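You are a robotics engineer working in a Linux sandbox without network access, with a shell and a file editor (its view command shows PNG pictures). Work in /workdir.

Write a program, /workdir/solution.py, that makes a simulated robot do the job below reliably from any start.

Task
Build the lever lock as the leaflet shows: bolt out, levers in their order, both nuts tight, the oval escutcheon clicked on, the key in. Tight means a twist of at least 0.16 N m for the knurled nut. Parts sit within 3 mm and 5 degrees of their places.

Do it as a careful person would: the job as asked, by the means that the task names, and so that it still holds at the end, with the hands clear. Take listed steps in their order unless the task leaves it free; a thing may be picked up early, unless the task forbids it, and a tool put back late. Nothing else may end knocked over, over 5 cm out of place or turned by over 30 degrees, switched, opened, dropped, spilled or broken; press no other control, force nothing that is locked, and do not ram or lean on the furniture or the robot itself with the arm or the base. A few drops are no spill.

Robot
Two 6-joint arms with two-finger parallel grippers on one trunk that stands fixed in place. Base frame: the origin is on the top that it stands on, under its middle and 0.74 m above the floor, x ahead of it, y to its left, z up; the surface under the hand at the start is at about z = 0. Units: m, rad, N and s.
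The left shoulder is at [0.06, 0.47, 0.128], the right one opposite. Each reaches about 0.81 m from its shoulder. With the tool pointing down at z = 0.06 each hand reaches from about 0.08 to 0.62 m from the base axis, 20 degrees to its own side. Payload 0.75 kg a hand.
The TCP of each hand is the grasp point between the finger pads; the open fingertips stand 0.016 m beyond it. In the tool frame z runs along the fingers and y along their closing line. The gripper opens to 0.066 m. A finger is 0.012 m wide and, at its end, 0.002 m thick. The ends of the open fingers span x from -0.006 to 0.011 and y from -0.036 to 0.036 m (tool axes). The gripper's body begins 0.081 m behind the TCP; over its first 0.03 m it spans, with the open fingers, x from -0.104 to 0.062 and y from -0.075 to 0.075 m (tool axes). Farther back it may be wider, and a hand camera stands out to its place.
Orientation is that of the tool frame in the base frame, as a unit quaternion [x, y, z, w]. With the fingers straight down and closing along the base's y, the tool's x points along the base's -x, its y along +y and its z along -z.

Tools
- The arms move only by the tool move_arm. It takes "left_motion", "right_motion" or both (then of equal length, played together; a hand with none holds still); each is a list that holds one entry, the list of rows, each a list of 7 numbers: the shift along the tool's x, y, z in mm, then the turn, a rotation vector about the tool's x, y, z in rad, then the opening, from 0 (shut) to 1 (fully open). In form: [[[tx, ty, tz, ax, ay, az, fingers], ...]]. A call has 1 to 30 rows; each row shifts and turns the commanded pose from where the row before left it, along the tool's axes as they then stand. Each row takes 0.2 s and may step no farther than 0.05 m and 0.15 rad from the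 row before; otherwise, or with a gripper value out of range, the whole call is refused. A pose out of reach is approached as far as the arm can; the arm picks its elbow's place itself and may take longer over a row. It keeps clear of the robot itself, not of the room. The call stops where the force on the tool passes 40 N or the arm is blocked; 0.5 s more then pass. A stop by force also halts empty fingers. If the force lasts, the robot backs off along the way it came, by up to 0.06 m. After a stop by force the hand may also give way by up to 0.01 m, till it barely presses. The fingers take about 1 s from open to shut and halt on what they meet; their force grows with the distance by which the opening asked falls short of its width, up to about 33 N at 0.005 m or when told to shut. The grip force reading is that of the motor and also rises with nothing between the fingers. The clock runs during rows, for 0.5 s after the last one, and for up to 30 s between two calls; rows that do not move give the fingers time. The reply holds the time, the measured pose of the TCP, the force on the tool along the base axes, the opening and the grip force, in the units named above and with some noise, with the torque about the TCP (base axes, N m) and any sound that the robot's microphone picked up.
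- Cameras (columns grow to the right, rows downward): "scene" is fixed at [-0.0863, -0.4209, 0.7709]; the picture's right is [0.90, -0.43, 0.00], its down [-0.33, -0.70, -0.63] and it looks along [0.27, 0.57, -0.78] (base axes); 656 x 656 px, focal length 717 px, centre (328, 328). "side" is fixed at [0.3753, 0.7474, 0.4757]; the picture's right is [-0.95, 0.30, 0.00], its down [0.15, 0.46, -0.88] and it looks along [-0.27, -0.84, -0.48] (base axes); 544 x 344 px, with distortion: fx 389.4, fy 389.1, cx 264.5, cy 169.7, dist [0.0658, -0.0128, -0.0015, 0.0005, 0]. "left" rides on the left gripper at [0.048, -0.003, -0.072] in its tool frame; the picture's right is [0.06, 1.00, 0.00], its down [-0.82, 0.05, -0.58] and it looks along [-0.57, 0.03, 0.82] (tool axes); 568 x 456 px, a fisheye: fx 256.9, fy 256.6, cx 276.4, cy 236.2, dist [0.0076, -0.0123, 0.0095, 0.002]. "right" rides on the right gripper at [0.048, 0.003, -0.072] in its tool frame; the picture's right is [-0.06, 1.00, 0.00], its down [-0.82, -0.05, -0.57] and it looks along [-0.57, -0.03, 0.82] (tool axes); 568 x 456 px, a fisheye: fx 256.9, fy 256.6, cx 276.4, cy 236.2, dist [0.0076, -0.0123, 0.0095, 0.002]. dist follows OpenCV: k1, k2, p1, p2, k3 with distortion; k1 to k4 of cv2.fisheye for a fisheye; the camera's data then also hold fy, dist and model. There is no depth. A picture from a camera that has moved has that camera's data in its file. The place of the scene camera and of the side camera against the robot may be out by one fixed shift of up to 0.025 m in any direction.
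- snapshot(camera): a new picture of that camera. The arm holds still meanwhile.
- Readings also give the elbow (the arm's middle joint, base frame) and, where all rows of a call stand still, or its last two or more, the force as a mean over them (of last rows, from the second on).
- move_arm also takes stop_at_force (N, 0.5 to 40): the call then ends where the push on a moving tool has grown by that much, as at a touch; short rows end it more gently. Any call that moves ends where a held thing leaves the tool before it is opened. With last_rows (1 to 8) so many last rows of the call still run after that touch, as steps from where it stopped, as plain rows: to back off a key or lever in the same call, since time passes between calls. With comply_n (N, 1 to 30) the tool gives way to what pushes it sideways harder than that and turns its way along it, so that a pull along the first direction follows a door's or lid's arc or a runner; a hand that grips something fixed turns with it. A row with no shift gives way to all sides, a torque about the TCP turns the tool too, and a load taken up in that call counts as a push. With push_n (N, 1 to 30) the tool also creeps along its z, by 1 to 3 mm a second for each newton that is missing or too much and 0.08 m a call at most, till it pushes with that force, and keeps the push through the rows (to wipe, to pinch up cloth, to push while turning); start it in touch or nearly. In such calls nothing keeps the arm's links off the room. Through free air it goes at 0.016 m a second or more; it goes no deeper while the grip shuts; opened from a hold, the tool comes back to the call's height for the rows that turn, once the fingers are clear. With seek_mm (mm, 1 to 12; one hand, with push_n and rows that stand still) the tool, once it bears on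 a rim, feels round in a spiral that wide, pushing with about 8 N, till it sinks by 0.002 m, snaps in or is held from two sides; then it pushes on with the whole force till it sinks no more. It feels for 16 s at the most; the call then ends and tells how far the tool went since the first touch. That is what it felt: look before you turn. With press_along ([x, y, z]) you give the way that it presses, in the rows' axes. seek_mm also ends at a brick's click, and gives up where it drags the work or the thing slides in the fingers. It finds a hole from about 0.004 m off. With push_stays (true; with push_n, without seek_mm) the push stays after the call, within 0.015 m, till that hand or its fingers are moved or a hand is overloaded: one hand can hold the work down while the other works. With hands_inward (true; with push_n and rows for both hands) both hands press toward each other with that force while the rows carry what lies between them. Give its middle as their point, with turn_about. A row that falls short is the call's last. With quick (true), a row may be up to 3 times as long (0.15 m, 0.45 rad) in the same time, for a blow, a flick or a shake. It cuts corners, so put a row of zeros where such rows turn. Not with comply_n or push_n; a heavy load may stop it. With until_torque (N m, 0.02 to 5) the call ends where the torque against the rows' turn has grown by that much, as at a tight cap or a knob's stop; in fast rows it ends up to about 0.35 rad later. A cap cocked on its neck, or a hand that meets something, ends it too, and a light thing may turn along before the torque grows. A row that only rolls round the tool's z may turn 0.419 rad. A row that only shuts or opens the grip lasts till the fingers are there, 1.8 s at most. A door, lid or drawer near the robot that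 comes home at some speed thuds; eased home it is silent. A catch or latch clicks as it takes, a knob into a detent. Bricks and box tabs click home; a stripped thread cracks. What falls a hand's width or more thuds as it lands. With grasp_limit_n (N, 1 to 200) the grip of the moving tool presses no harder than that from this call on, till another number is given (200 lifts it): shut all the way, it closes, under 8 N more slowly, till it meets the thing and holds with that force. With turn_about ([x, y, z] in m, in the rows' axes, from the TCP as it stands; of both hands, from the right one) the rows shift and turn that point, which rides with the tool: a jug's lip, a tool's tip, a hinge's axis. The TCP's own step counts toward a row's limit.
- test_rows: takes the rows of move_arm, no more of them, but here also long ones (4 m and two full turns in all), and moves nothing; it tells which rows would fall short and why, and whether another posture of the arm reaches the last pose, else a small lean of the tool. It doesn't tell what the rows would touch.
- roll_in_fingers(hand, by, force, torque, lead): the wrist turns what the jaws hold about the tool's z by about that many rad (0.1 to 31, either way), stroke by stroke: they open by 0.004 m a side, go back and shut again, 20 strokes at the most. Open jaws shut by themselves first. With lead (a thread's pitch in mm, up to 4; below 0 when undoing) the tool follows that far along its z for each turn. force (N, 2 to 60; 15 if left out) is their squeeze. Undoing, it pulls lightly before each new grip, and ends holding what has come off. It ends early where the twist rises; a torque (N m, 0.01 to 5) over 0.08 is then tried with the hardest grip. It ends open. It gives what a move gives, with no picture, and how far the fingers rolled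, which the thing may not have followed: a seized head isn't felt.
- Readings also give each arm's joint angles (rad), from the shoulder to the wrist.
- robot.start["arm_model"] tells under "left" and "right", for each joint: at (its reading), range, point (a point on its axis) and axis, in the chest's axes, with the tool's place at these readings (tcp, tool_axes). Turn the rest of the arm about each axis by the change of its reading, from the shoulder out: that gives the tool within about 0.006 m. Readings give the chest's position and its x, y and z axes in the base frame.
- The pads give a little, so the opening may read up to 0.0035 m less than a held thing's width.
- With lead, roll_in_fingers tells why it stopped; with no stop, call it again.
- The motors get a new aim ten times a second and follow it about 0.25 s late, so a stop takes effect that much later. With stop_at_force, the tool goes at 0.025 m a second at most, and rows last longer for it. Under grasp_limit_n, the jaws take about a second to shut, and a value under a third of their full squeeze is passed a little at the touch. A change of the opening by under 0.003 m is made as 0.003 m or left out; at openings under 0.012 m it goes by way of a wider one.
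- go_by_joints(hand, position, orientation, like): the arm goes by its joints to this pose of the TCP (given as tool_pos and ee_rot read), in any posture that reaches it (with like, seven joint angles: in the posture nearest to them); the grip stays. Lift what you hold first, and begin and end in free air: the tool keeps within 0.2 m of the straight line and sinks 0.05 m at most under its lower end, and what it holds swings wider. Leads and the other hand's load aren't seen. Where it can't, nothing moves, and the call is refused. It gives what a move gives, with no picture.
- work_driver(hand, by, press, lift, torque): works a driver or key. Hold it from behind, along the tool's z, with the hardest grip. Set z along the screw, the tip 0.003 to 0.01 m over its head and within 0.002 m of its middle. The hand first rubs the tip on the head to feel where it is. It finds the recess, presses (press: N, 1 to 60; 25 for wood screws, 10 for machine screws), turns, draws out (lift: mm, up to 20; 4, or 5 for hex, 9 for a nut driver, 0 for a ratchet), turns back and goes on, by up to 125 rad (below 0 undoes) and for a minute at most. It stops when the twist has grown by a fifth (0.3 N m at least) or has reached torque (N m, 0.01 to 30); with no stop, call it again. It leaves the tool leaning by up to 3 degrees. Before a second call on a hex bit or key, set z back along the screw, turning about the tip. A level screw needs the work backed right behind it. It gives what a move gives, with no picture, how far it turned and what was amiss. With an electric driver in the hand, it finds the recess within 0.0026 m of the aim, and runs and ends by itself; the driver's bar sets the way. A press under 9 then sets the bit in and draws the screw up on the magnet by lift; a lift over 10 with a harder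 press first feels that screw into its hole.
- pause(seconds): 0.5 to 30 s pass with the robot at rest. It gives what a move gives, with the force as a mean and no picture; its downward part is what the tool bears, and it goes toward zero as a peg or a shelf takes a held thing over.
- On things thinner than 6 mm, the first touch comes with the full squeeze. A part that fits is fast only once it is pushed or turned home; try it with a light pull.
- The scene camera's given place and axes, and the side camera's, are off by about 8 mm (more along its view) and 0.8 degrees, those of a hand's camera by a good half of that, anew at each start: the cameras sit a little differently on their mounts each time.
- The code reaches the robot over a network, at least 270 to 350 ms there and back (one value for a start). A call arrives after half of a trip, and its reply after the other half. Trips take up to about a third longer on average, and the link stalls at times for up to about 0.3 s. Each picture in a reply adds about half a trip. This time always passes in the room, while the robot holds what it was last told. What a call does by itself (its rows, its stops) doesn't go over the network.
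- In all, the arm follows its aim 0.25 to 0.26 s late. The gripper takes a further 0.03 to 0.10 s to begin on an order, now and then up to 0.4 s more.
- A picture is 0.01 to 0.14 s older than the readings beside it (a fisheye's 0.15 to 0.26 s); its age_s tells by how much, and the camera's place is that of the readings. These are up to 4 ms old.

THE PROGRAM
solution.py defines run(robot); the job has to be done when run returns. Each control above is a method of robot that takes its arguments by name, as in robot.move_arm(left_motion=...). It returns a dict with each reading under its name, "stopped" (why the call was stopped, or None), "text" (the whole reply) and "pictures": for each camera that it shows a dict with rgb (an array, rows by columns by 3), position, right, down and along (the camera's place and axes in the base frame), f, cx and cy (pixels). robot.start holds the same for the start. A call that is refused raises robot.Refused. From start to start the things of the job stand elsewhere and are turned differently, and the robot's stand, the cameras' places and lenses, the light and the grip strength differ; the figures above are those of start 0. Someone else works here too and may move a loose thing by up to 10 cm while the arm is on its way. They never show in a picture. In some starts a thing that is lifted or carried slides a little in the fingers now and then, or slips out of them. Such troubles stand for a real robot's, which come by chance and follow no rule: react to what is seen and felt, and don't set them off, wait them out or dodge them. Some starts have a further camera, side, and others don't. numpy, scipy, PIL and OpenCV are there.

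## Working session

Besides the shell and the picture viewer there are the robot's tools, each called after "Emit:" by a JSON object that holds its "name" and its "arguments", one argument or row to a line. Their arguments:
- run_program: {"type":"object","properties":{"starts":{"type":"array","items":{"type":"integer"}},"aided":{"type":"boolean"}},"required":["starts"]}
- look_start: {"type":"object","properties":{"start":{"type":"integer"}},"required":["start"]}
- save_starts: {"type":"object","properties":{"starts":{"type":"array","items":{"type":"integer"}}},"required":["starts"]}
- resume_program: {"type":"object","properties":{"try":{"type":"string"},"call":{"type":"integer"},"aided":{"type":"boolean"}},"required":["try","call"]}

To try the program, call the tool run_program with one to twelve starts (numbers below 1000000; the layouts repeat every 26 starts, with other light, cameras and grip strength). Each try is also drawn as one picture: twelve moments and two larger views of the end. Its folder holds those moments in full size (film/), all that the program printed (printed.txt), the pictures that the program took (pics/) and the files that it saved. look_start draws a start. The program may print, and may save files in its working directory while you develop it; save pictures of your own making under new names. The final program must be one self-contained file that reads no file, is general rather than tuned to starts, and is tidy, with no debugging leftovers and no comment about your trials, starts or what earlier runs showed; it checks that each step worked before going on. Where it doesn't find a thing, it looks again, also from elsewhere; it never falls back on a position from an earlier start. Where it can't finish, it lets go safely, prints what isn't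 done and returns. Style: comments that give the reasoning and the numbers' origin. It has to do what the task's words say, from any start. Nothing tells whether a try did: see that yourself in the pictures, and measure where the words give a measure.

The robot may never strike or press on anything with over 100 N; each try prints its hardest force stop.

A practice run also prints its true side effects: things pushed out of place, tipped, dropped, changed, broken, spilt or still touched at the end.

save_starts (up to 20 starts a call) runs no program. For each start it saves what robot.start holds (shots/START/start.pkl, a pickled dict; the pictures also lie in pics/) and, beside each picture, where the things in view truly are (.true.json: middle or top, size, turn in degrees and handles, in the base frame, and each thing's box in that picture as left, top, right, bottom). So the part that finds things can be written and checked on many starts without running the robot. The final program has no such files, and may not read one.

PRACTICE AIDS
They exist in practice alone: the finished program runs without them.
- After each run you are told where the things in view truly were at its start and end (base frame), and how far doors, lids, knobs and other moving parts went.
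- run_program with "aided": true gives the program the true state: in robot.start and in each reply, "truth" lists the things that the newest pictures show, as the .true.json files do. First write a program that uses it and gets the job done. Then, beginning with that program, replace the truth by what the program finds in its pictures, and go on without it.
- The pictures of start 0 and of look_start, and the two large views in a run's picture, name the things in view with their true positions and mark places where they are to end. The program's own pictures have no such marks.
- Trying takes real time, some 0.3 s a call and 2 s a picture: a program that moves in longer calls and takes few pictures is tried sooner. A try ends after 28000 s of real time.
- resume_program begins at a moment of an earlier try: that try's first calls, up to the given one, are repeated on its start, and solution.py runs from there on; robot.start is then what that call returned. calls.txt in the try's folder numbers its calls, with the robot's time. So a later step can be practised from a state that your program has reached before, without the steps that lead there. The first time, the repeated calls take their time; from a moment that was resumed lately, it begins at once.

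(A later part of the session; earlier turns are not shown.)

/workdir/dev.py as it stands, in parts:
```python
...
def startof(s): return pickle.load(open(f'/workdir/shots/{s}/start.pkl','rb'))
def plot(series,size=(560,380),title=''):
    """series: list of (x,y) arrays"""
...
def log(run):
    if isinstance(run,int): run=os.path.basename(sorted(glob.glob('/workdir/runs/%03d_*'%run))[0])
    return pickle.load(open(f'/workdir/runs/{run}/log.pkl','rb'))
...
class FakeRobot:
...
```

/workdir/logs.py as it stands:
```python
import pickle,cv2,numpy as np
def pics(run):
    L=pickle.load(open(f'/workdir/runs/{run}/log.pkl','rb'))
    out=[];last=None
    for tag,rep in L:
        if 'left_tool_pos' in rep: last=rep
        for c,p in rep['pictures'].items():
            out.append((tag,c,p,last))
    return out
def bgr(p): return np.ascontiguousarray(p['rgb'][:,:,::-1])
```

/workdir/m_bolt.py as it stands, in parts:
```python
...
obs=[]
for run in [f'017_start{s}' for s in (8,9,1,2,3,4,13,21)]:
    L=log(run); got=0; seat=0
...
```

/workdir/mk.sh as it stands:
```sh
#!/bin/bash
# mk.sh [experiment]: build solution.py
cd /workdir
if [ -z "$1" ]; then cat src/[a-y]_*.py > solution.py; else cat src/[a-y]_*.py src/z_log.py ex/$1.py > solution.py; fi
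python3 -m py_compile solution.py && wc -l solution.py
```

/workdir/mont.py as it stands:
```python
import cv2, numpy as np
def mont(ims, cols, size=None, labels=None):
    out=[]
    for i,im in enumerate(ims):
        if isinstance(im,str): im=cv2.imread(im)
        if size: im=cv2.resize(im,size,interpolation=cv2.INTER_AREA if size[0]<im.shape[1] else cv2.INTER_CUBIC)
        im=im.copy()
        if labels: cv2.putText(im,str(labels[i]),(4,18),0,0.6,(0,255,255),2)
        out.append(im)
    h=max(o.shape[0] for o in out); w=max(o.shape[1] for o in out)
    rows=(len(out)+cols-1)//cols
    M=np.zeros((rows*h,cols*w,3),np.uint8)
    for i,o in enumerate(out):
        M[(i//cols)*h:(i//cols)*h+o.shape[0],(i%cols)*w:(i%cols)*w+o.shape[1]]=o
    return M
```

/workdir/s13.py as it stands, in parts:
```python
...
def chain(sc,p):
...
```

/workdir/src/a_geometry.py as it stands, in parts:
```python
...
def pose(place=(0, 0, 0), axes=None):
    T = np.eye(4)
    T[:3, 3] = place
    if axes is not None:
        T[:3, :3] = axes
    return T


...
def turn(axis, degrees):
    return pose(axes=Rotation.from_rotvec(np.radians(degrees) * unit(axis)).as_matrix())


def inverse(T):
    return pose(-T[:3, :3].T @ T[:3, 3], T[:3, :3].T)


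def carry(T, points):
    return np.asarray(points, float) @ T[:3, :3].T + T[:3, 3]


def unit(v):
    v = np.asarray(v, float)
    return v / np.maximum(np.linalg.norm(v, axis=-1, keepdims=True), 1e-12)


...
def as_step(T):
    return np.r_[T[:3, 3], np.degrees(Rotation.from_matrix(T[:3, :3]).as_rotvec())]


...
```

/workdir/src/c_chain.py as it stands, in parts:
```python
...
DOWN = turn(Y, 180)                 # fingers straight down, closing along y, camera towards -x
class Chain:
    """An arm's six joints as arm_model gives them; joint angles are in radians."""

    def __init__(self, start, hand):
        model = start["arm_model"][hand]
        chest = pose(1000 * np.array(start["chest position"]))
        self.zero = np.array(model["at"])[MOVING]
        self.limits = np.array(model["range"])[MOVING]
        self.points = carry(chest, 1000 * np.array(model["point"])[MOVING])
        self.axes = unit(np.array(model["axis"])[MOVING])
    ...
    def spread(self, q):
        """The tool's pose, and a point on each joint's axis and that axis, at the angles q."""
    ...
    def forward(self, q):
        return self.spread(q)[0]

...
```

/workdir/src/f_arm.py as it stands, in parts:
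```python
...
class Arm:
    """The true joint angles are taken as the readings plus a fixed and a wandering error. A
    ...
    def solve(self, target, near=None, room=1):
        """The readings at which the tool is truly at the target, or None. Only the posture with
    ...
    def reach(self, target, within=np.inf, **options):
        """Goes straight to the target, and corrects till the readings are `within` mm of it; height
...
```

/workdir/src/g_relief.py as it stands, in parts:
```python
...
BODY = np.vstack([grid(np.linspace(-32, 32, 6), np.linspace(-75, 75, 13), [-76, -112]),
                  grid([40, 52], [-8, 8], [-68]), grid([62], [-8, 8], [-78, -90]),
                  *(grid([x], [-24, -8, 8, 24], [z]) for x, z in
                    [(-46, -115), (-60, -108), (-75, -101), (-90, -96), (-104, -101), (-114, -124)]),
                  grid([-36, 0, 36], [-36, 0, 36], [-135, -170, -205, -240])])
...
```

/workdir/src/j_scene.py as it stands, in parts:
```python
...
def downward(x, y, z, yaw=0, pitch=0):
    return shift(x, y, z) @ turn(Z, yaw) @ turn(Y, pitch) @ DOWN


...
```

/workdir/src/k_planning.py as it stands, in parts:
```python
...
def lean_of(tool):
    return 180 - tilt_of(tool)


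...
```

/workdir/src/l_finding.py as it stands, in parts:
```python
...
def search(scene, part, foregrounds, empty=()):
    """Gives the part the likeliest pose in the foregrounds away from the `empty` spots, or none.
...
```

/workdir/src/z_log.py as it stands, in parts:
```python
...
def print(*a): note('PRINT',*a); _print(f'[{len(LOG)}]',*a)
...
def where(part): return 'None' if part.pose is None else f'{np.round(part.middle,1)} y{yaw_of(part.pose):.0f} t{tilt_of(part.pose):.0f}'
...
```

```bash
cd /workdir && cat > t.py <<'E'
from dev import *
L=log('017_start8')
for n in (822,824,825,827,833,835,838):
    e=L[n-1]; print(n,e['rep']['text'][:900].replace('\n',' | ')); print('   goal',e['goal'],'q1',e['q1'])
st=startof(8); print(st['arm_model']['left'])
# all calls with remarks
import collections,re
C=collections.Counter()
for s in (8,9,1,2,3,4,13,21):
    for e in log(f'017_start{s}'):
        for k in e['rep']:
            C[k]+=1
print(C)
E
python t.py
```

```text
822 time_s: 2044.0 | left_tool_pos: [0.1995, 0.4015, 0.0869] | left_ee_rot: [-0.686, 0.728, 0.011, 0.015] | left_wrist_force: [0.7, -1.1, 0.2] | left_torque: [0.02, 0.01, 0.05] | left_opening: 0.0449 | left_finger_force: 0.1 | left_joint angles: [0.501, -0.583, 0.0, 2.583, -0.038, 1.152, 2.026] | left_elbow: [-0.041, 0.5249, 0.4109] | left hand out of reach, approached as far as the arm can: row 15 (row 15: the arm would meet the robot's body; short by 0.013 m and 0.0 rad) | right_tool_pos: [0.3147, -0.4284, 0.1965] | right_ee_rot: [0.009, 1.0, 0.024, -0.009] | right_wrist_force: [-0.2, 0.5, 0.5] | right_torque: [-0.02, 0.03, -0.01] | right_opening: 0.066 | right_finger_force: 0.0 | right_joint angles: [0.122, -0.318, 0.0, 2.007, 0.051, 1.466, 0.134] | right_elbow: [0.0232, -0.4751, 0.4321] | left joints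 allow a turn about the tool's z of: [5.061, -1.047] | chest position: [-0.0001, 0.0, 0.1278] | chest axes: [[1.0, 0.0, 0.0], [0.
   goal [ 0.46 -0.66  2.65 -0.05  1.17  1.98] q1 [ 0.5  -0.58  2.58 -0.04  1.15  2.03]
824 time_s: 2047.1 | left_tool_pos: [0.1957, 0.4049, 0.0765] | left_ee_rot: [-0.686, 0.728, 0.011, 0.015] | left_wrist_force: [0.8, -1.3, 0.5] | left_torque: [0.03, -0.02, 0.02] | left_opening: 0.0449 | left_finger_force: 0.1 | left_joint angles: [0.492, -0.583, 0.0, 2.621, -0.038, 1.114, 2.019] | left_elbow: [-0.0419, 0.5251, 0.411] | left hand out of reach, approached as far as the arm can: row 3 (row 3: the arm would meet the robot's body; short by 0.012 m and 0.017 rad) | right_tool_pos: [0.3147, -0.4284, 0.1965] | right_ee_rot: [0.009, 1.0, 0.024, -0.009] | right_wrist_force: [-0.9, -0.1, -0.7] | right_torque: [-0.01, 0.0, -0.02] | right_opening: 0.066 | right_finger_force: 0.1 | right_joint angles: [0.122, -0.318, 0.0, 2.007, 0.051, 1.466, 0.134] | right_elbow: [0.0232, -0.4751, 0.4321] | left joints allow a turn about the tool's z of: [0.349, -1.047] | chest position: [-0.0001, 0.0, 0.1278] | chest axes: [[1.0, 0.0, 0.0], [
   goal [ 0.46 -0.57  2.73 -0.05  1.01  1.99] q1 [ 0.49 -0.58  2.62 -0.04  1.11  2.02]
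825 time_s: 2048.4 | left_tool_pos: [0.1955, 0.4051, 0.0763] | left_ee_rot: [-0.686, 0.728, 0.011, 0.015] | left_wrist_force: [0.5, -1.9, 0.6] | left_torque: [0.07, 0.01, 0.03] | left_opening: 0.0449 | left_finger_force: 0.0 | left_joint angles: [0.492, -0.583, 0.0, 2.621, -0.038, 1.114, 2.019] | left_elbow: [-0.0419, 0.5251, 0.411] | left hand out of reach, approached as far as the arm can: row 2 (row 2: the arm would meet the robot's body; short by 0.009 m and 0.0 rad) | right_tool_pos: [0.3147, -0.4284, 0.1965] | right_ee_rot: [0.009, 1.0, 0.024, -0.009] | right_wrist_force: [0.1, 0.2, 0.0] | right_torque: [0.05, -0.02, -0.01] | right_opening: 0.066 | right_finger_force: 0.1 | right_joint angles: [0.122, -0.318, 0.0, 2.007, 0.051, 1.466, 0.134] | right_elbow: [0.0232, -0.4751, 0.4321] | left joints allow a turn about the tool's z of: [0.349, -1.047] | chest position: [-0.0001, 0.0, 0.1278] | chest axes: [[1.0, 0.0, 0.0], [0.0, 
   goal [ 0.46 -0.57  2.73 -0.05  1.01  1.99] q1 [ 0.49 -0.58  2.62 -0.04  1.11  2.02]
827 time_s: 2051.0 | left_tool_pos: [0.1952, 0.4053, 0.076] | left_ee_rot: [-0.686, 0.728, 0.011, 0.014] | left_wrist_force: [1.0, -1.8, 0.0] | left_torque: [0.02, 0.02, 0.04] | left_opening: 0.0449 | left_finger_force: 0.0 | left_joint angles: [0.492, -0.583, 0.0, 2.623, -0.038, 1.114, 2.019] | left_elbow: [-0.0419, 0.5251, 0.411] | left hand out of reach, approached as far as the arm can: row 5 (row 5: the arm would meet the robot's body; short by 0.004 m and 0.0 rad) | right_tool_pos: [0.3147, -0.4284, 0.1965] | right_ee_rot: [0.009, 1.0, 0.024, -0.009] | right_wrist_force: [-0.5, 0.1, -0.2] | right_torque: [0.0, -0.02, -0.01] | right_opening: 0.066 | right_finger_force: 0.0 | right_joint angles: [0.122, -0.318, 0.0, 2.007, 0.051, 1.466, 0.134] | right_elbow: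 [0.0232, -0.4751, 0.4321] | left joints allow a turn about the tool's z of: [0.349, -1.047] | chest position: [-0.0001, 0.0, 0.1278] | chest axes: [[1.0, 0.0, 0.0], [0.0, 
   goal [ 0.46 -0.53  2.75 -0.05  0.94  1.99] q1 [ 0.49 -0.58  2.62 -0.04  1.11  2.02]
833 time_s: 2061.5 | left_tool_pos: [0.1857, 0.3924, 0.0863] | left_ee_rot: [-0.683, 0.73, 0.012, 0.023] | left_wrist_force: [0.4, 0.5, -0.3] | left_torque: [-0.02, -0.04, -0.02] | left_opening: 0.0449 | left_finger_force: 0.0 | left_joint angles: [0.62, -0.613, 0.0, 2.602, -0.052, 1.168, 2.145] | left_elbow: [-0.0412, 0.5419, 0.4081] | left hand out of reach, approached as far as the arm can: row 2 (row 2: the arm would meet the robot's body; short by 0.007 m and 0.0 rad) | right_tool_pos: [0.3147, -0.4284, 0.1965] | right_ee_rot: [0.009, 1.0, 0.024, -0.009] | right_wrist_force: [-0.1, -0.2, -0.4] | right_torque: [-0.01, 0.0, -0.03] | right_opening: 0.066 | right_finger_force: 0.1 | right_joint angles: [0.122, -0.318, 0.0, 2.007, 0.051, 1.466, 0.134] | right_elbow: [0.0232, -0.4751, 0.4321] | left joints allow a turn about the tool's z of: [5.061, -0.873] | chest position: [-0.0001, 0.0, 0.1278] | chest axes: [[1.0, 0.0, 0.0], [0
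   goal [ 0.46 -0.66  2.65 -0.05  1.17  1.98] q1 [ 0.62 -0.61  2.6  -0.05  1.17  2.14]
835 time_s: 2064.3 | left_tool_pos: [0.1861, 0.392, 0.082] | left_ee_rot: [-0.682, 0.731, 0.014, 0.019] | left_wrist_force: [-0.9, -0.6, 1.0] | left_torque: [0.05, 0.01, 0.05] | left_opening: 0.0449 | left_finger_force: 0.0 | left_joint angles: [0.611, -0.595, 0.0, 2.608, -0.047, 1.15, 2.131] | left_elbow: [-0.038, 0.538, 0.4098] | left hand out of reach, approached as far as the arm can: row 3 (row 3: the arm would meet the robot's body; short by 0.017 m and 0.0 rad) | right_tool_pos: [0.3147, -0.4284, 0.1965] | right_ee_rot: [0.009, 1.0, 0.024, -0.009] | right_wrist_force: [0.0, -0.3, -0.7] | right_torque: [0.0, -0.01, 0.05] | right_opening: 0.066 | right_finger_force: 0.1 | right_joint angles: [0.122, -0.318, 0.0, 2.007, 0.051, 1.466, 0.134] | right_elbow: [0.0232, -0.4751, 0.4321] | left joints allow a turn about the tool's z of: [0.0, -0.873] | chest position: [-0.0001, 0.0, 0.1278] | chest axes: [[1.0, 0.0, 0.0], [0.0, 1.0, 
   goal [ 0.46 -0.57  2.73 -0.05  1.01  1.99] q1 [ 0.61 -0.6   2.61 -0.05  1.15  2.13]
838 time_s: 2068.2 | left_tool_pos: [0.1871, 0.3941, 0.0809] | left_ee_rot: [-0.682, 0.731, 0.017, 0.022] | left_wrist_force: [0.4, 0.2, 0.5] | left_torque: [-0.02, 0.04, -0.03] | left_opening: 0.0449 | left_finger_force: 0.1 | left_joint angles: [0.606, -0.592, 0.0, 2.611, -0.054, 1.147, 2.129] | left_elbow: [-0.037, 0.5371, 0.4102] | left hand out of reach, approached as far as the arm can: row 5 (row 5: the arm would meet the robot's body; short by 0.004 m and 0.0 rad) | right_tool_pos: [0.3147, -0.4284, 0.1965] | right_ee_rot: [0.009, 1.0, 0.024, -0.009] | right_wrist_force: [-0.7, -0.4, 0.2] | right_torque: [0.0, -0.01, 0.04] | right_opening: 0.066 | right_finger_force: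 0.0 | right_joint angles: [0.122, -0.318, 0.0, 2.007, 0.051, 1.466, 0.134] | right_elbow: [0.0232, -0.4751, 0.4321] | left joints allow a turn about the tool's z of: [0.0, -0.873] | chest position: [-0.0001, 0.0, 0.1278] | chest axes: [[1.0, 0.0, 0.0], [0.0, 1
   goal [ 0.46 -0.53  2.75 -0.05  0.94  1.99] q1 [ 0.61 -0.59  2.61 -0.05  1.15  2.13]
{'at': [0.33807, 0.01117, 0.0, 1.42384, 0.0, 1.72735, 0.3351], 'range': [[-3.05433, 3.05433], [-1.81514, 1.22173], [0.0, 0.0], [0.03491, 3.10669], [-3.05433, 3.05433], [-1.8326, 2.19911], [-3.05433, 3.05433]], 'point': [[0.06, 0.47, -0.048], [0.06, 0.47, 0.0], [0.06, 0.47, 0.0], [0.1193, 0.4491, 0.2994], [0.3063, 0.3834, 0.3264], [0.3997, 0.3506, 0.34], [0.3977, 0.3513, 0.2352]], 'axis': [[0.0, 0.0, -1.0], [0.3316, 0.9434, 0.0], [0.0, 0.0, 0.0], [0.3316, 0.9434, 0.0], [-0.9347, 0.3286, -0.1354], [0.3316, 0.9434, -0.0001], [0.0195, -0.0068, 0.9998]], 'slides': [False, False, False, False, False, False, False], 'tcp': [0.3959, 0.3519, 0.1403], 'tool_axes': [[-0.9998, 0.0021, 0.0187], [0.0023, 1.0, 0.0068], [-0.0187, 0.0068, -0.9998]]}
Counter({'stopped': 6543, 'text': 6543, 'truth': 6543, 'pictures': 6543, 'time_s': 4295, 'left_tool_pos': 4295, 'left_ee_rot': 4295, 'left_wrist_force': 4295, 'left_torque': 4295, 'left_opening': 4295, 'left_finger_force': 4295, 'left_joint angles': 4295, 'left_elbow': 4295, 'right_tool_pos': 4295, 'right_ee_rot': 4295, 'right_wrist_force': 4295, 'right_torque': 4295, 'right_opening': 4295, 'right_finger_force': 4295, 'right_joint angles': 4295, 'right_elbow': 4295, 'chest position': 4295, 'chest axes': 4295, "left joints allow a turn about the tool's z of": 4089, 'taken': 2248, 'left_mean force': 414, 'right_mean force': 414, "right joints allow a turn about the tool's z of": 199, 'left hand out of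 reach, approached as far as the arm can': 142, 'stops so far': 37, 'fingers rolled': 7, 'strokes': 7, 'stopped in row 3 (left hand)': 2, 'stopped in row 8 (left hand)': 1, 'stopped in row 10 (left hand)': 1})
```

```bash
cd /workdir && cat > ex/probe.py <<'E'
def work(robot):
    rng=np.random.default_rng(1); out=[]
    arm=Arm(robot,'left'); arm.state[:3]=0
    arm.reach(downward(340,330,140))
    S=np.array([60,470,0.])
    for k in range(700):
        az=rng.uniform(-100,20); z=rng.choice([0,15,30,60,100,150]); yaw=rng.uniform(-180,180)
        lean=rng.choice([0,0,15,30,45]); la=rng.uniform(0,360)
        R=turn(turn(Z,la)[:3,0],lean)@turn(Z,yaw)@DOWN; d=turn(Z,az)[:3,0]
        poses=[pose(S+d*r+z*Z)@R for r in 310-8*np.arange(28)]
        q=arm.solve(poses[0],room=0.3)
        if q is None: continue
        here=arm.chain.forward(arm.q+arm.slack)
        allp=[here,arm.chain.forward((arm.q+q)/2)]+poses
        steps=[as_step(inverse(a)@b) for a,b in zip(allp,allp[1:])]
        rows=[np.r_[s[:3],np.radians(s[3:]),1].tolist() for s in steps]
        try: rep=robot.test_rows(left_motion=[rows])
        except robot.Refused as e: print(e); continue
        out.append((poses,rep['text']))
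        if k<3: print(rep['text'][:700])
    pickle.dump(out,open('probe.pkl','wb'))
E
./mk.sh probe
```

```text
2084 solution.py
```

Emit:
{"name": "run_program", "arguments": {
  "starts": [8]
}}

```text
start 8: the program ran to its end; ended at 233 s after 666 calls; force stops 0; side effects: none; picture: runs/018_start8/film.png
truly, at the start (base frame, m): lock bolt middle [0.39, 0.006, 0.025], turned 21.0 degrees; red-tipped lever middle [0.328, 0.276, 0.023], turned -90.0 degrees; white-tipped lever middle [0.181, 0.276, 0.023], turned -90.0 degrees; blue-tipped lever middle [0.254, 0.381, 0.023], turned -90.0 degrees; black-tipped lever middle [0.327, 0.381, 0.023], turned -90.0 degrees; green-tipped lever middle [0.18, 0.381, 0.023], turned -90.0 degrees; purple-tipped lever middle [0.253, 0.276, 0.023], turned -90.0 degrees; spring comb middle [0.43, 0.121, 0.01], turned -62.0 degrees; ward block middle [0.226, -0.168, 0.02], turned 166.0 degrees; lock cap middle [0.256, -0.02, 0.019], turned -90.0 degrees; six-lever key middle [0.183, -0.12, 0.054], turned -90.0 degrees; knurled nut middle [0.439, -0.121, 0.007], turned -13.0 degrees; knurled nut middle [0.283, -0.143, 0.019], turned 64.0 degrees; oval escutcheon middle [0.155, -0.005, 0.024], turned 0.0 degrees; lever lock case middle [0.261, 0.13, 0.03], turned -90.0 degrees; lock kit board middle [0.255, 0.13, 0.019], turned -90.0 degrees
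truly, at the end (base frame, m): lock bolt middle [0.39, 0.006, 0.025], turned 21.0 degrees; red-tipped lever middle [0.328, 0.276, 0.023], turned -90.0 degrees; white-tipped lever middle [0.181, 0.276, 0.023], turned -90.0 degrees; blue-tipped lever middle [0.254, 0.381, 0.023], turned -90.0 degrees; black-tipped lever middle [0.327, 0.381, 0.023], turned -90.0 degrees; green-tipped lever middle [0.18, 0.381, 0.023], turned -90.0 degrees; purple-tipped lever middle [0.253, 0.276, 0.023], turned -90.0 degrees; spring comb middle [0.43, 0.121, 0.01], turned -62.0 degrees; ward block middle [0.226, -0.168, 0.02], turned 166.0 degrees; lock cap middle [0.256, -0.02, 0.019], turned -90.0 degrees; six-lever key middle [0.183, -0.12, 0.054], turned -90.0 degrees; knurled nut middle [0.439, -0.121, 0.007], turned -13.0 degrees; knurled nut middle [0.283, -0.143, 0.019], turned 64.0 degrees; oval escutcheon middle [0.155, -0.005, 0.024], turned 0.0 degrees; lever lock case middle [0.261, 0.13, 0.03], turned -90.0 degrees; lock kit board middle [0.255, 0.13, 0.019], turned -90.0 degrees
[2] left hand would fall short: row 29 (row 29: the arm would meet the robot's body; short by 0.01 m and 0.0 rad; no clear posture reaches the last pose from here)
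[3] every row is in reach
[4] left hand would fall short: row 19, 20, 21, 22, 23, 24, 25, 26, 27, 28, 29 (row 19: the arm would meet the robot's body; short by 0.006 m and 0.0 rad; no clear posture reaches the last pose from here)
calls 666 secs 440
```

```bash
cd /workdir && cat > t.py <<'E'
from dev import *
import re,collections
D=pickle.load(open('runs/018_start8/probe.pkl','rb')); print(len(D))
C=collections.Counter(); rows=[]
arm=Arm(FakeRobot(8),'left'); arm.state[:3]=0
S=np.array([60,470,0.])
for poses,t in D:
    m=re.search(r'\(row (\d+): (.*?); short by (\S+) m and (\S+) rad',t)
    if not m: C['ok']+=1; rows.append((poses,None)); continue
    C[m[2]]+=1
    if 'body' in m[2] and int(m[1])>2: rows.append((poses,int(m[1])-2,float(m[3])*1000))
print(C)
def cyl(P,r,z0,z1):
    a=np.hypot(*(P-S)[:,:2].T)-r; b=np.maximum(z0-P[:,2],P[:,2]-z1)
    return np.where((a>0)&(b>0),np.hypot(a,b),np.maximum(a,b))
out=[]
for r in rows:
    if r[1] is None: continue
    poses,k,sh=r; T=poses[k]; d=unit((T[:3,3]-S)*(1,1,0)); T=pose(d*min(sh,8))@T
    q=arm.solve(T,room=0)
    if q is None: continue
    P=carry(T,BODY); dist=np.hypot(*(P-S)[:,:2].T); i=dist.argmin()
    out.append((np.hypot(*(T[:3,3]-S)[:2]),T[2,3],lean_of(T),dist[i],P[i,2],*BODY[i],*q[1:]))
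out=np.array(out); pickle.dump(rows,open('v/rows.pkl','wb'))
np.set_printoptions(precision=1,linewidth=200)
for o in out[np.argsort(out[:,4])][::8]: print(o)
E
python t.py
```

```text
665
Counter({"the arm would meet the robot's body": 548, 'ok': 106, 'joint 6 at its end (1 is at the shoulder)': 10, "the arm can't take that pose from this posture": 1})
[ 212.     0.    45.   109.    20.2 -104.    24.  -101.     0.1    2.7    1.1    0.9    1. ]
[154.    0.   45.  121.5  69.2 -32.   75.  -76.    0.2   2.5  -0.4   1.2   3. ]
[190.    0.   15.  113.3  75.3  62.    8.  -90.   -0.3   2.8   0.4   0.5  -0.5]
[174.    0.    0.   93.6  76.   32.   75.  -76.   -0.2   2.7   0.    0.7   1. ]
[180.    0.    0.  101.8  76.  -32.   75.  -76.   -0.2   2.7   0.    0.7   2.2]
[173.    0.    0.  110.6  78.   62.    8.  -78.   -0.2   2.7   0.    0.7   0.2]
[198.   15.   45.  110.5  78.8 -32.  -75.  -76.    0.1   2.6   0.8   1.   -2.9]
[186.    0.   15.  112.3  83.6 -32.   75.  -76.   -0.1   2.6  -0.3   0.8   2.2]
[142.    0.   30.   98.5  87.6  62.   -8.  -78.   -0.1   2.7  -0.4   1.    0.3]
[166.   15.    0.   84.8  91.  -32.  -75.  -76.   -0.3   2.7  -0.    0.8  -1.9]
[172.   15.    0.   94.6  91.  -32.   75.  -76.   -0.3   2.7   0.    0.8   1.7]
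[172.   15.    0.   95.3  91.  -32.  -75.  -76.   -0.3   2.7  -0.    0.8  -2.2]
[150.    0.   30.   98.8  91.2  32.   75.  -76.    0.    2.6  -0.3   1.    1.7]
[133.   15.    0.   70.7  93.   62.   -8.  -78.   -0.5   2.8  -0.    0.8  -0.2]
[146.   15.    0.   84.1  93.   62.   -8.  -78.   -0.4   2.8  -0.    0.8  -0. ]
[158.    0.   15.   98.7  94.3 -32.   75.  -76.   -0.1   2.6  -0.1   0.9   2. ]
[118.    0.   30.  102.4  98.7  62.    8.  -78.   -0.    2.6   0.1   1.1   0.1]
[150.    0.   30.  107.9 103.  -32.  -75.  -76.   -0.    2.6  -0.4   1.   -1.9]
[174.   30.    0.   97.6 106.   19.2 -75.  -76.   -0.4   2.7  -0.    0.8  -1.4]
[174.   30.    0.   92.8 106.   32.   75.  -76.   -0.4   2.7   0.    0.8   1.2]
[174.   30.    0.  101.3 106.   32.   75.  -76.   -0.4   2.7   0.    0.8   0.8]
[166.   30.    0.   85.2 106.  -32.  -75.  -76.   -0.4   2.7  -0.    0.8  -1.9]
[ 181.    30.    45.    85.   107.4   32.    75.  -112.    -0.1    2.7   -0.8    1.1    2.2]
[142.   30.    0.   79.6 108.   62.   -8.  -78.   -0.5   2.8  -0.    0.9  -0.1]
[137.   15.   30.  126.  110.3  32.   75.  -76.   -0.    2.5   0.1   1.2   0.5]
[141.   30.   45.  155.6 112.5  52.    8.  -68.    0.2   2.4  -0.    1.4   0.5]
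[ 190.    30.    15.    83.6  117.3   32.   -75.  -112.    -0.5    2.8    0.1    0.6   -1.4]
[146.   30.    0.   86.9 120.   62.   -8.  -90.   -0.5   2.7  -0.    0.9  -0.4]
[ 195.    15.    15.   108.6  123.2  -32.   -75.  -112.    -0.2    2.7    0.4    0.7   -2.2]
[ 162.     0.     0.    69.4  124.  -114.   -24.  -124.    -0.3    2.7   -0.     0.7   -2.6]
[ 166.     0.     0.    49.5  124.  -114.    24.  -124.    -0.3    2.7    0.     0.7    2.9]
[124.   30.   45.  131.  127.2  62.   -8.  -78.    0.1   2.4   0.1   1.4  -0.3]
[ 179.    30.    15.    86.5  132.7   32.    75.  -112.    -0.4    2.7   -0.4    0.8    1.3]
[ 214.    15.    45.    97.8  135.6 -114.    24.  -124.    -0.     2.8   -1.1    0.9   -2.7]
[150.   60.    0.   83.8 136.   32.  -75.  -76.   -0.6   2.7  -0.    1.   -0.7]
[162.   60.    0.   81.2 136.   32.  -75.  -76.   -0.5   2.6  -0.    1.   -1.1]
[166.   60.    0.   91.1 136.   -6.4 -75.  -76.   -0.5   2.6  -0.    1.   -1.6]
[138.   60.    0.   78.1 138.   62.   -8.  -78.   -0.6   2.7  -0.    1.1  -0.3]
[ 163.    15.     0.    47.4  139.  -114.   -24.  -124.    -0.3    2.7   -0.     0.8   -2.9]
[154.   60.   30.   77.  140.5  32.   75.  -76.   -0.4   2.7  -0.5   1.2   1.5]
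[158.   60.   30.   98.9 144.  -32.  -75.  -76.   -0.2   2.5   0.4   1.3  -2.5]
[124.   60.   30.  105.  149.2  62.   -8.  -78.   -0.2   2.5   0.2   1.3  -0.7]
[150.   60.   15.   89.8 153.7 -32.  -75.  -76.   -0.3   2.5   0.1   1.2  -2. ]
[ 170.    30.     0.    93.1  154.  -114.   -24.  -124.    -0.4    2.7   -0.     0.8   -2.4]
[130.   60.   30.  119.5 158.2  62.    8.  -78.   -0.2   2.5   0.1   1.4   0.4]
[ 161.    60.    30.    30.   163.9 -114.    -8.  -124.    -0.5    2.7   -0.6    1.1   -2.5]
[145.   60.   45.  131.7 169.1  32.  -75.  -76.    0.    2.4  -0.2   1.5  -1.1]
[ 166.    60.     0.    85.7  172.    32.    75.  -112.    -0.5    2.6    0.     1.     1.3]
[105.  100.    0.   23.5 176.  -32.   75.  -76.   -0.9   2.7   0.    1.3   2. ]
[110.  100.    0.   35.5 176.   -6.4  75.  -76.   -0.8   2.7   0.    1.3   1.6]
[106.  100.    0.   28.5 176.  -32.   75.  -76.   -0.8   2.7   0.    1.3   2.1]
[ 150.   100.    45.    35.6  177.9   32.    75.  -112.    -0.7    2.8   -0.7    1.4    1.8]
[110.  100.   30.   35.5 180.  -32.  -75.  -76.   -0.6   2.6  -0.4   1.5  -1.5]
[ 158.    60.     0.    85.8  184.  -114.    24.  -124.    -0.5    2.6    0.     1.     2.4]
[ 158.    60.    15.    46.1  186.3 -114.    24.  -124.    -0.5    2.7   -0.3    1.     3. ]
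[118.  100.   15.   77.9 191.5  62.   -8.  -78.   -0.5   2.5   0.    1.4  -0.2]
[ 145.   100.    30.    51.2  194.3   -6.4   75.  -112.    -0.7    2.7   -0.5    1.3    2.1]
[ 220.     0.    30.    91.5  198.6    0.    36.  -240.    -0.2    2.9    1.2    0.4    0.7]
[ 132.   100.     0.    55.7  201.  -104.   -24.  -101.    -0.7    2.6   -0.     1.3   -2.5]
[102.  100.   45.  110.6 206.2  32.   75.  -76.   -0.2   2.4  -0.    1.7   0.7]
[ 138.   100.     0.    60.1  212.    32.    75.  -112.    -0.7    2.6    0.     1.2    1. ]
[115.  150.   45.   23.8 213.9 -32.  -75.  -76.   -0.7   2.6  -0.6   1.8  -1.4]
[ 182.     0.    15.    92.   220.9   36.   -36.  -240.    -0.3    2.8   -0.4    0.5   -0.2]
[ 222.    30.    30.    76.1  227.1  -36.    36.  -240.    -0.4    2.8   -0.8    0.4    2.5]
[ 210.    30.    30.    89.2  234.7  -36.    36.  -240.    -0.4    2.8   -0.8    0.6    2.7]
[ 185.    60.    30.    29.8  245.1  -36.    36.  -240.    -0.8    2.9    0.4    0.6    2. ]
[ 150.   150.    45.    21.5  268.9  -36.   -36.  -170.    -1.     2.7    0.8    1.6   -2.6]
[ 158.   100.    30.    17.6  289.8    0.    36.  -240.    -1.1    2.8   -0.2    0.9    1.9]
```

```bash
cd /workdir && cat > t.py <<'E'
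from dev import *
from scipy.optimize import minimize
rows=pickle.load(open('v/rows.pkl','rb'))
arm=Arm(FakeRobot(8),'left'); arm.state[:3]=0
S=np.array([60,470,0.]); B=[]
for r in rows:
    if r[1] is None: continue
    poses,k,sh=r; T=poses[k]; d=unit((T[:3,3]-S)*(1,1,0)); T=pose(d*min(sh,8))@T
    q=arm.solve(T,room=0)
    if q is not None: B.append((T,q))
Q=np.array([q for T,q in B]); TT=np.array([T for T,q in B])
E_=np.array([arm.chain.spread(q)[1][2] for q in Q])
ims=[plot([(np.array([a]),np.array([b])) for a,b in zip(Q[:,4]*np.cos(Q[:,3]),Q[:,2])],title='q2 vs q4')]
for zz in (-60,-80,-100,-120):
    P=TT[:,:3,3]+zz*TT[:,:3,2]; r=np.hypot(*(P-S)[:,:2].T)
    ims.append(plot([(np.array([a]),np.array([b])) for a,b in zip(r,P[:,2])],title=f'z vs r of {zz}'))
P=TT[:,:3,3]-80*TT[:,:3,2]; r=np.hypot(*(P-S)[:,:2].T); m=(P[:,2]>70)&(P[:,2]<140)
ims.append(plot([(np.array([a]),np.array([b])) for a,b in zip(Q[m,5],r[m])],title='r vs roll'))
cv2.imwrite('v/a.png',mont(ims,3))
E
python t.py; for s in 4 13; do awk '/===== ward/,/===== bolt/' runs/017_start$s/notes.txt | grep -v "world" | cut -c1-200 | head -14; done
```

```text
[88] ===== ward block 601 s
[88] -- find
[89] move 287.7 miss [ 3.31 -0.57  2.04] 1.16deg F [-0.2, 0.1, -0.7] open 65.8
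[90]   examine ward block at [-156.  195.    3.] 1 [(1.09, 18), (1.09, 18), (1.07, 17), (0.56, 81)] | err [-1.  -0.7  1.9] yaw -0.9 tilt 18.1/18
[90] inspect ward block True [-156.   194.3    4.9] y-55 t18
[90] take left 7.8 lean 18 [  7.15   0.    23.    -0.   180.     0.  ] 64 None 0.1s
[90] -- pick
[92] move 17.0 miss [5.96 8.18 2.65] 97.18deg F [0.7, -1.3, 1.4] open 65.8
[93]   track ward block 0.82 n173 d [-0.31 -0.15 -0.23  0.09  0.1  -0.11] | err [-1.2 -0.6  1.6] yaw -1.0 tilt 18.1/18
[93]   rating 1.12
[95] move 36.3 miss [ 0.29  2.29 35.07] 96.49deg F [-2.0, 0.7, 0.9] open 65.8
[97] move 35.1 miss [ 4.9  -0.04 35.47] 86.78deg F [-1.5, -0.9, 1.7] open 65.8
[98]   track ward block 0.81 n151 d [-0.3   0.24  0.14 -0.01 -0.06  0.08] | err [-1.3 -0.2  1.8] yaw -0.9 tilt 18.1/18
[103] move 47.6 miss [ 4.19 -6.82 36.96] 57.02deg F [-0.7, -1.2, 1.0] open 65.8
[51] ===== ward block 359 s
[51] -- find
[52] move 324.3 miss [ 0.7  -2.41 -0.78] 1.39deg F [0.4, 0.7, 0.7] open 66.0
[53]   examine ward block at [-152.  259.    7.] 1 [(0.99, 20), (0.99, 20), (0.64, 0), (0.56, 31)] | err [-0.7  0.7 -0.7] yaw 1.7 tilt 20.5/20
[53] inspect ward block True [-152.7  260.7    3.3] y50 t21
[53] take left 10.8 lean 21 [  1.51  -0.    25.78 180.    -0.    -0.  ] 53 None 0.1s
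[53] -- pick
[54] move 21.1 miss [ 12.88 -12.48   1.72] 18.42deg F [2.0, -4.2, -0.7] open 52.0
[55]   track ward block 0.85 n176 d [ 0.01  0.02 -0.08 -0.06  0.11  0.01] | err [-0.7  0.7 -0.8] yaw 1.6 tilt 20.5/20
[55]   rating 0.98
[56] move 35.5 miss [ 4.92 -6.24 34.43] 18.18deg F [1.7, -3.5, 1.3] open 52.2
[57] move 35.3 miss [ 4.92 -6.36 34.44] 18.09deg F [1.9, -3.1, -0.5] open 52.2
[58]   track ward block 0.87 n176 d [ 0.03 -0.01  0.01  0.02  0.05 -0.06] | err [-0.7  0.8 -0.8] yaw 1.6 tilt 20.5/20
[60] move 46.4 miss [ 1.8  -4.21 46.07] 18.31deg F [0.0, -3.2, -1.6] open 52.4
```

View /workdir/v/a.png

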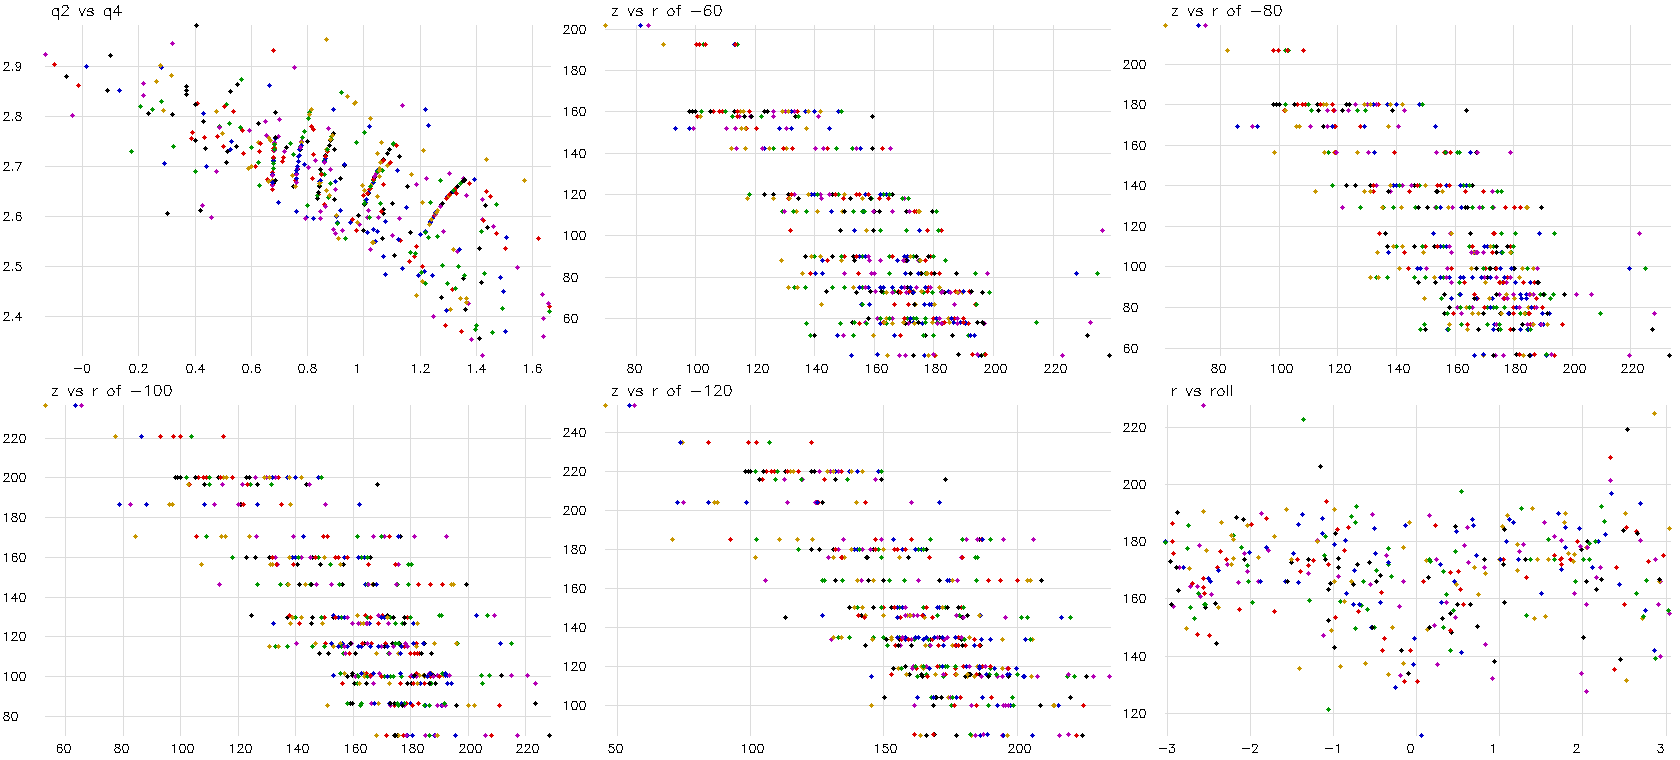

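```bash
cd /workdir && cat > t.py <<'E'
from dev import *
import json
for s in range(26):
    T={}
    for f in glob.glob(f'shots/{s}/pics/*.true.json'):
        j=json.load(open(f)); j=j if isinstance(j,list) else j.get('things',j)
        for t in j: T[t['name'],tuple(t['centre'])]=t
    out=[]
    for (n,c),t in T.items():
        c=np.array(c)*1000
        for S in ((60,470),(60,-470)):
            r=np.hypot(*(c[:2]-S))
            if r<235 and 'lever' not in n: out.append(f"{n} {c} r{r:.0f} az{np.degrees(np.arctan2(*(c[:2]-S)[::-1])):.0f} yaw{t['yaw']+90:.0f} t{t.get('tilt')}")
        if 'lever' in n and np.hypot(*(c[:2]+(0,20)-(60,470)))<200: out.append(f"{n[:5]} r{np.hypot(*(c[:2]+(0,20)-(60,470))):.0f}")
    print(s,'; '.join(out))
E
python t.py
```

```text
0 blue- r187; green r138
1 blue- r187; green r138
2 green r138
3 green r138
4 green r138; ward block [106. 325.  15.] r152 az-72 yaw-54 t18
5 green r138
6 blue- r187; green r138
7 green r138
8 green r138
9 green r138; ward block [127. 295.  20.] r187 az-69 yaw179 t0
10 blue- r187; green r138
11 blue- r187; green r138
12 green r138
13 blue- r187; green r138; ward block [ 59. 340.  16.] r130 az-90 yaw48 t20
14 green r138
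15 green r138; ward block [124. 330.  20.] r154 az-65 yaw-82 t2
16 green r138
17 green r138
18 green r138
19 green r138
20 blue- r187; green r138
21 green r138
22 blue- r187; green r138; ward block [  63. -239.   14.] r231 az89 yaw169 t16
23 blue- r187; green r138
24 blue- r187; green r138
25 green r138; ward block [112. 249.  17.] r227 az-77 yaw148 t26
```

```bash
cd /workdir && cat > t.py <<'E'
from dev import *
from scipy.optimize import least_squares, differential_evolution
rows=pickle.load(open('v/rows.pkl','rb'))
arm=Arm(FakeRobot(8),'left'); arm.state[:3]=0
S=np.array([60,470,0.]); B=[]
for r in rows:
    if r[1] is None: continue
    poses,k,sh=r; T=poses[k]; d=unit((T[:3,3]-S)*(1,1,0)); T=pose(d*min(sh,8))@T
    q=arm.solve(T,room=0)
    if q is not None: B.append((T,q,sh))
pickle.dump(B,open('v/B.pkl','wb'))
ims=[]
for z in (0,15,30,60,100):
    b=[(T,q) for T,q,sh in B if lean_of(T)<1 and abs(T[2,3]-z)<1]; b.sort(key=lambda x:x[1][5])
    ims.append(plot([(np.array([q[5] for T,q in b]),np.array([np.hypot(*(T[:3,3]-S)[:2]) for T,q in b]))],title=f'z {z}'))
b=[(T,q) for T,q,sh in B if lean_of(T)<1 and T[2,3]<31 and 1<abs(q[5])<2.2]; b.sort(key=lambda x:x[1][0])
ims.append(plot([(np.array([q[0] for T,q in b]),np.array([np.hypot(*(T[:3,3]-S)[:2]) for T,q in b]))],title='r vs waist'))
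cv2.imwrite('v/a.png',mont(ims,3))
print(np.percentile([sh for T,q,sh in B],[10,50,90,99]))
E
python t.py
```

```text
[ 4.  7. 10. 11.]
```

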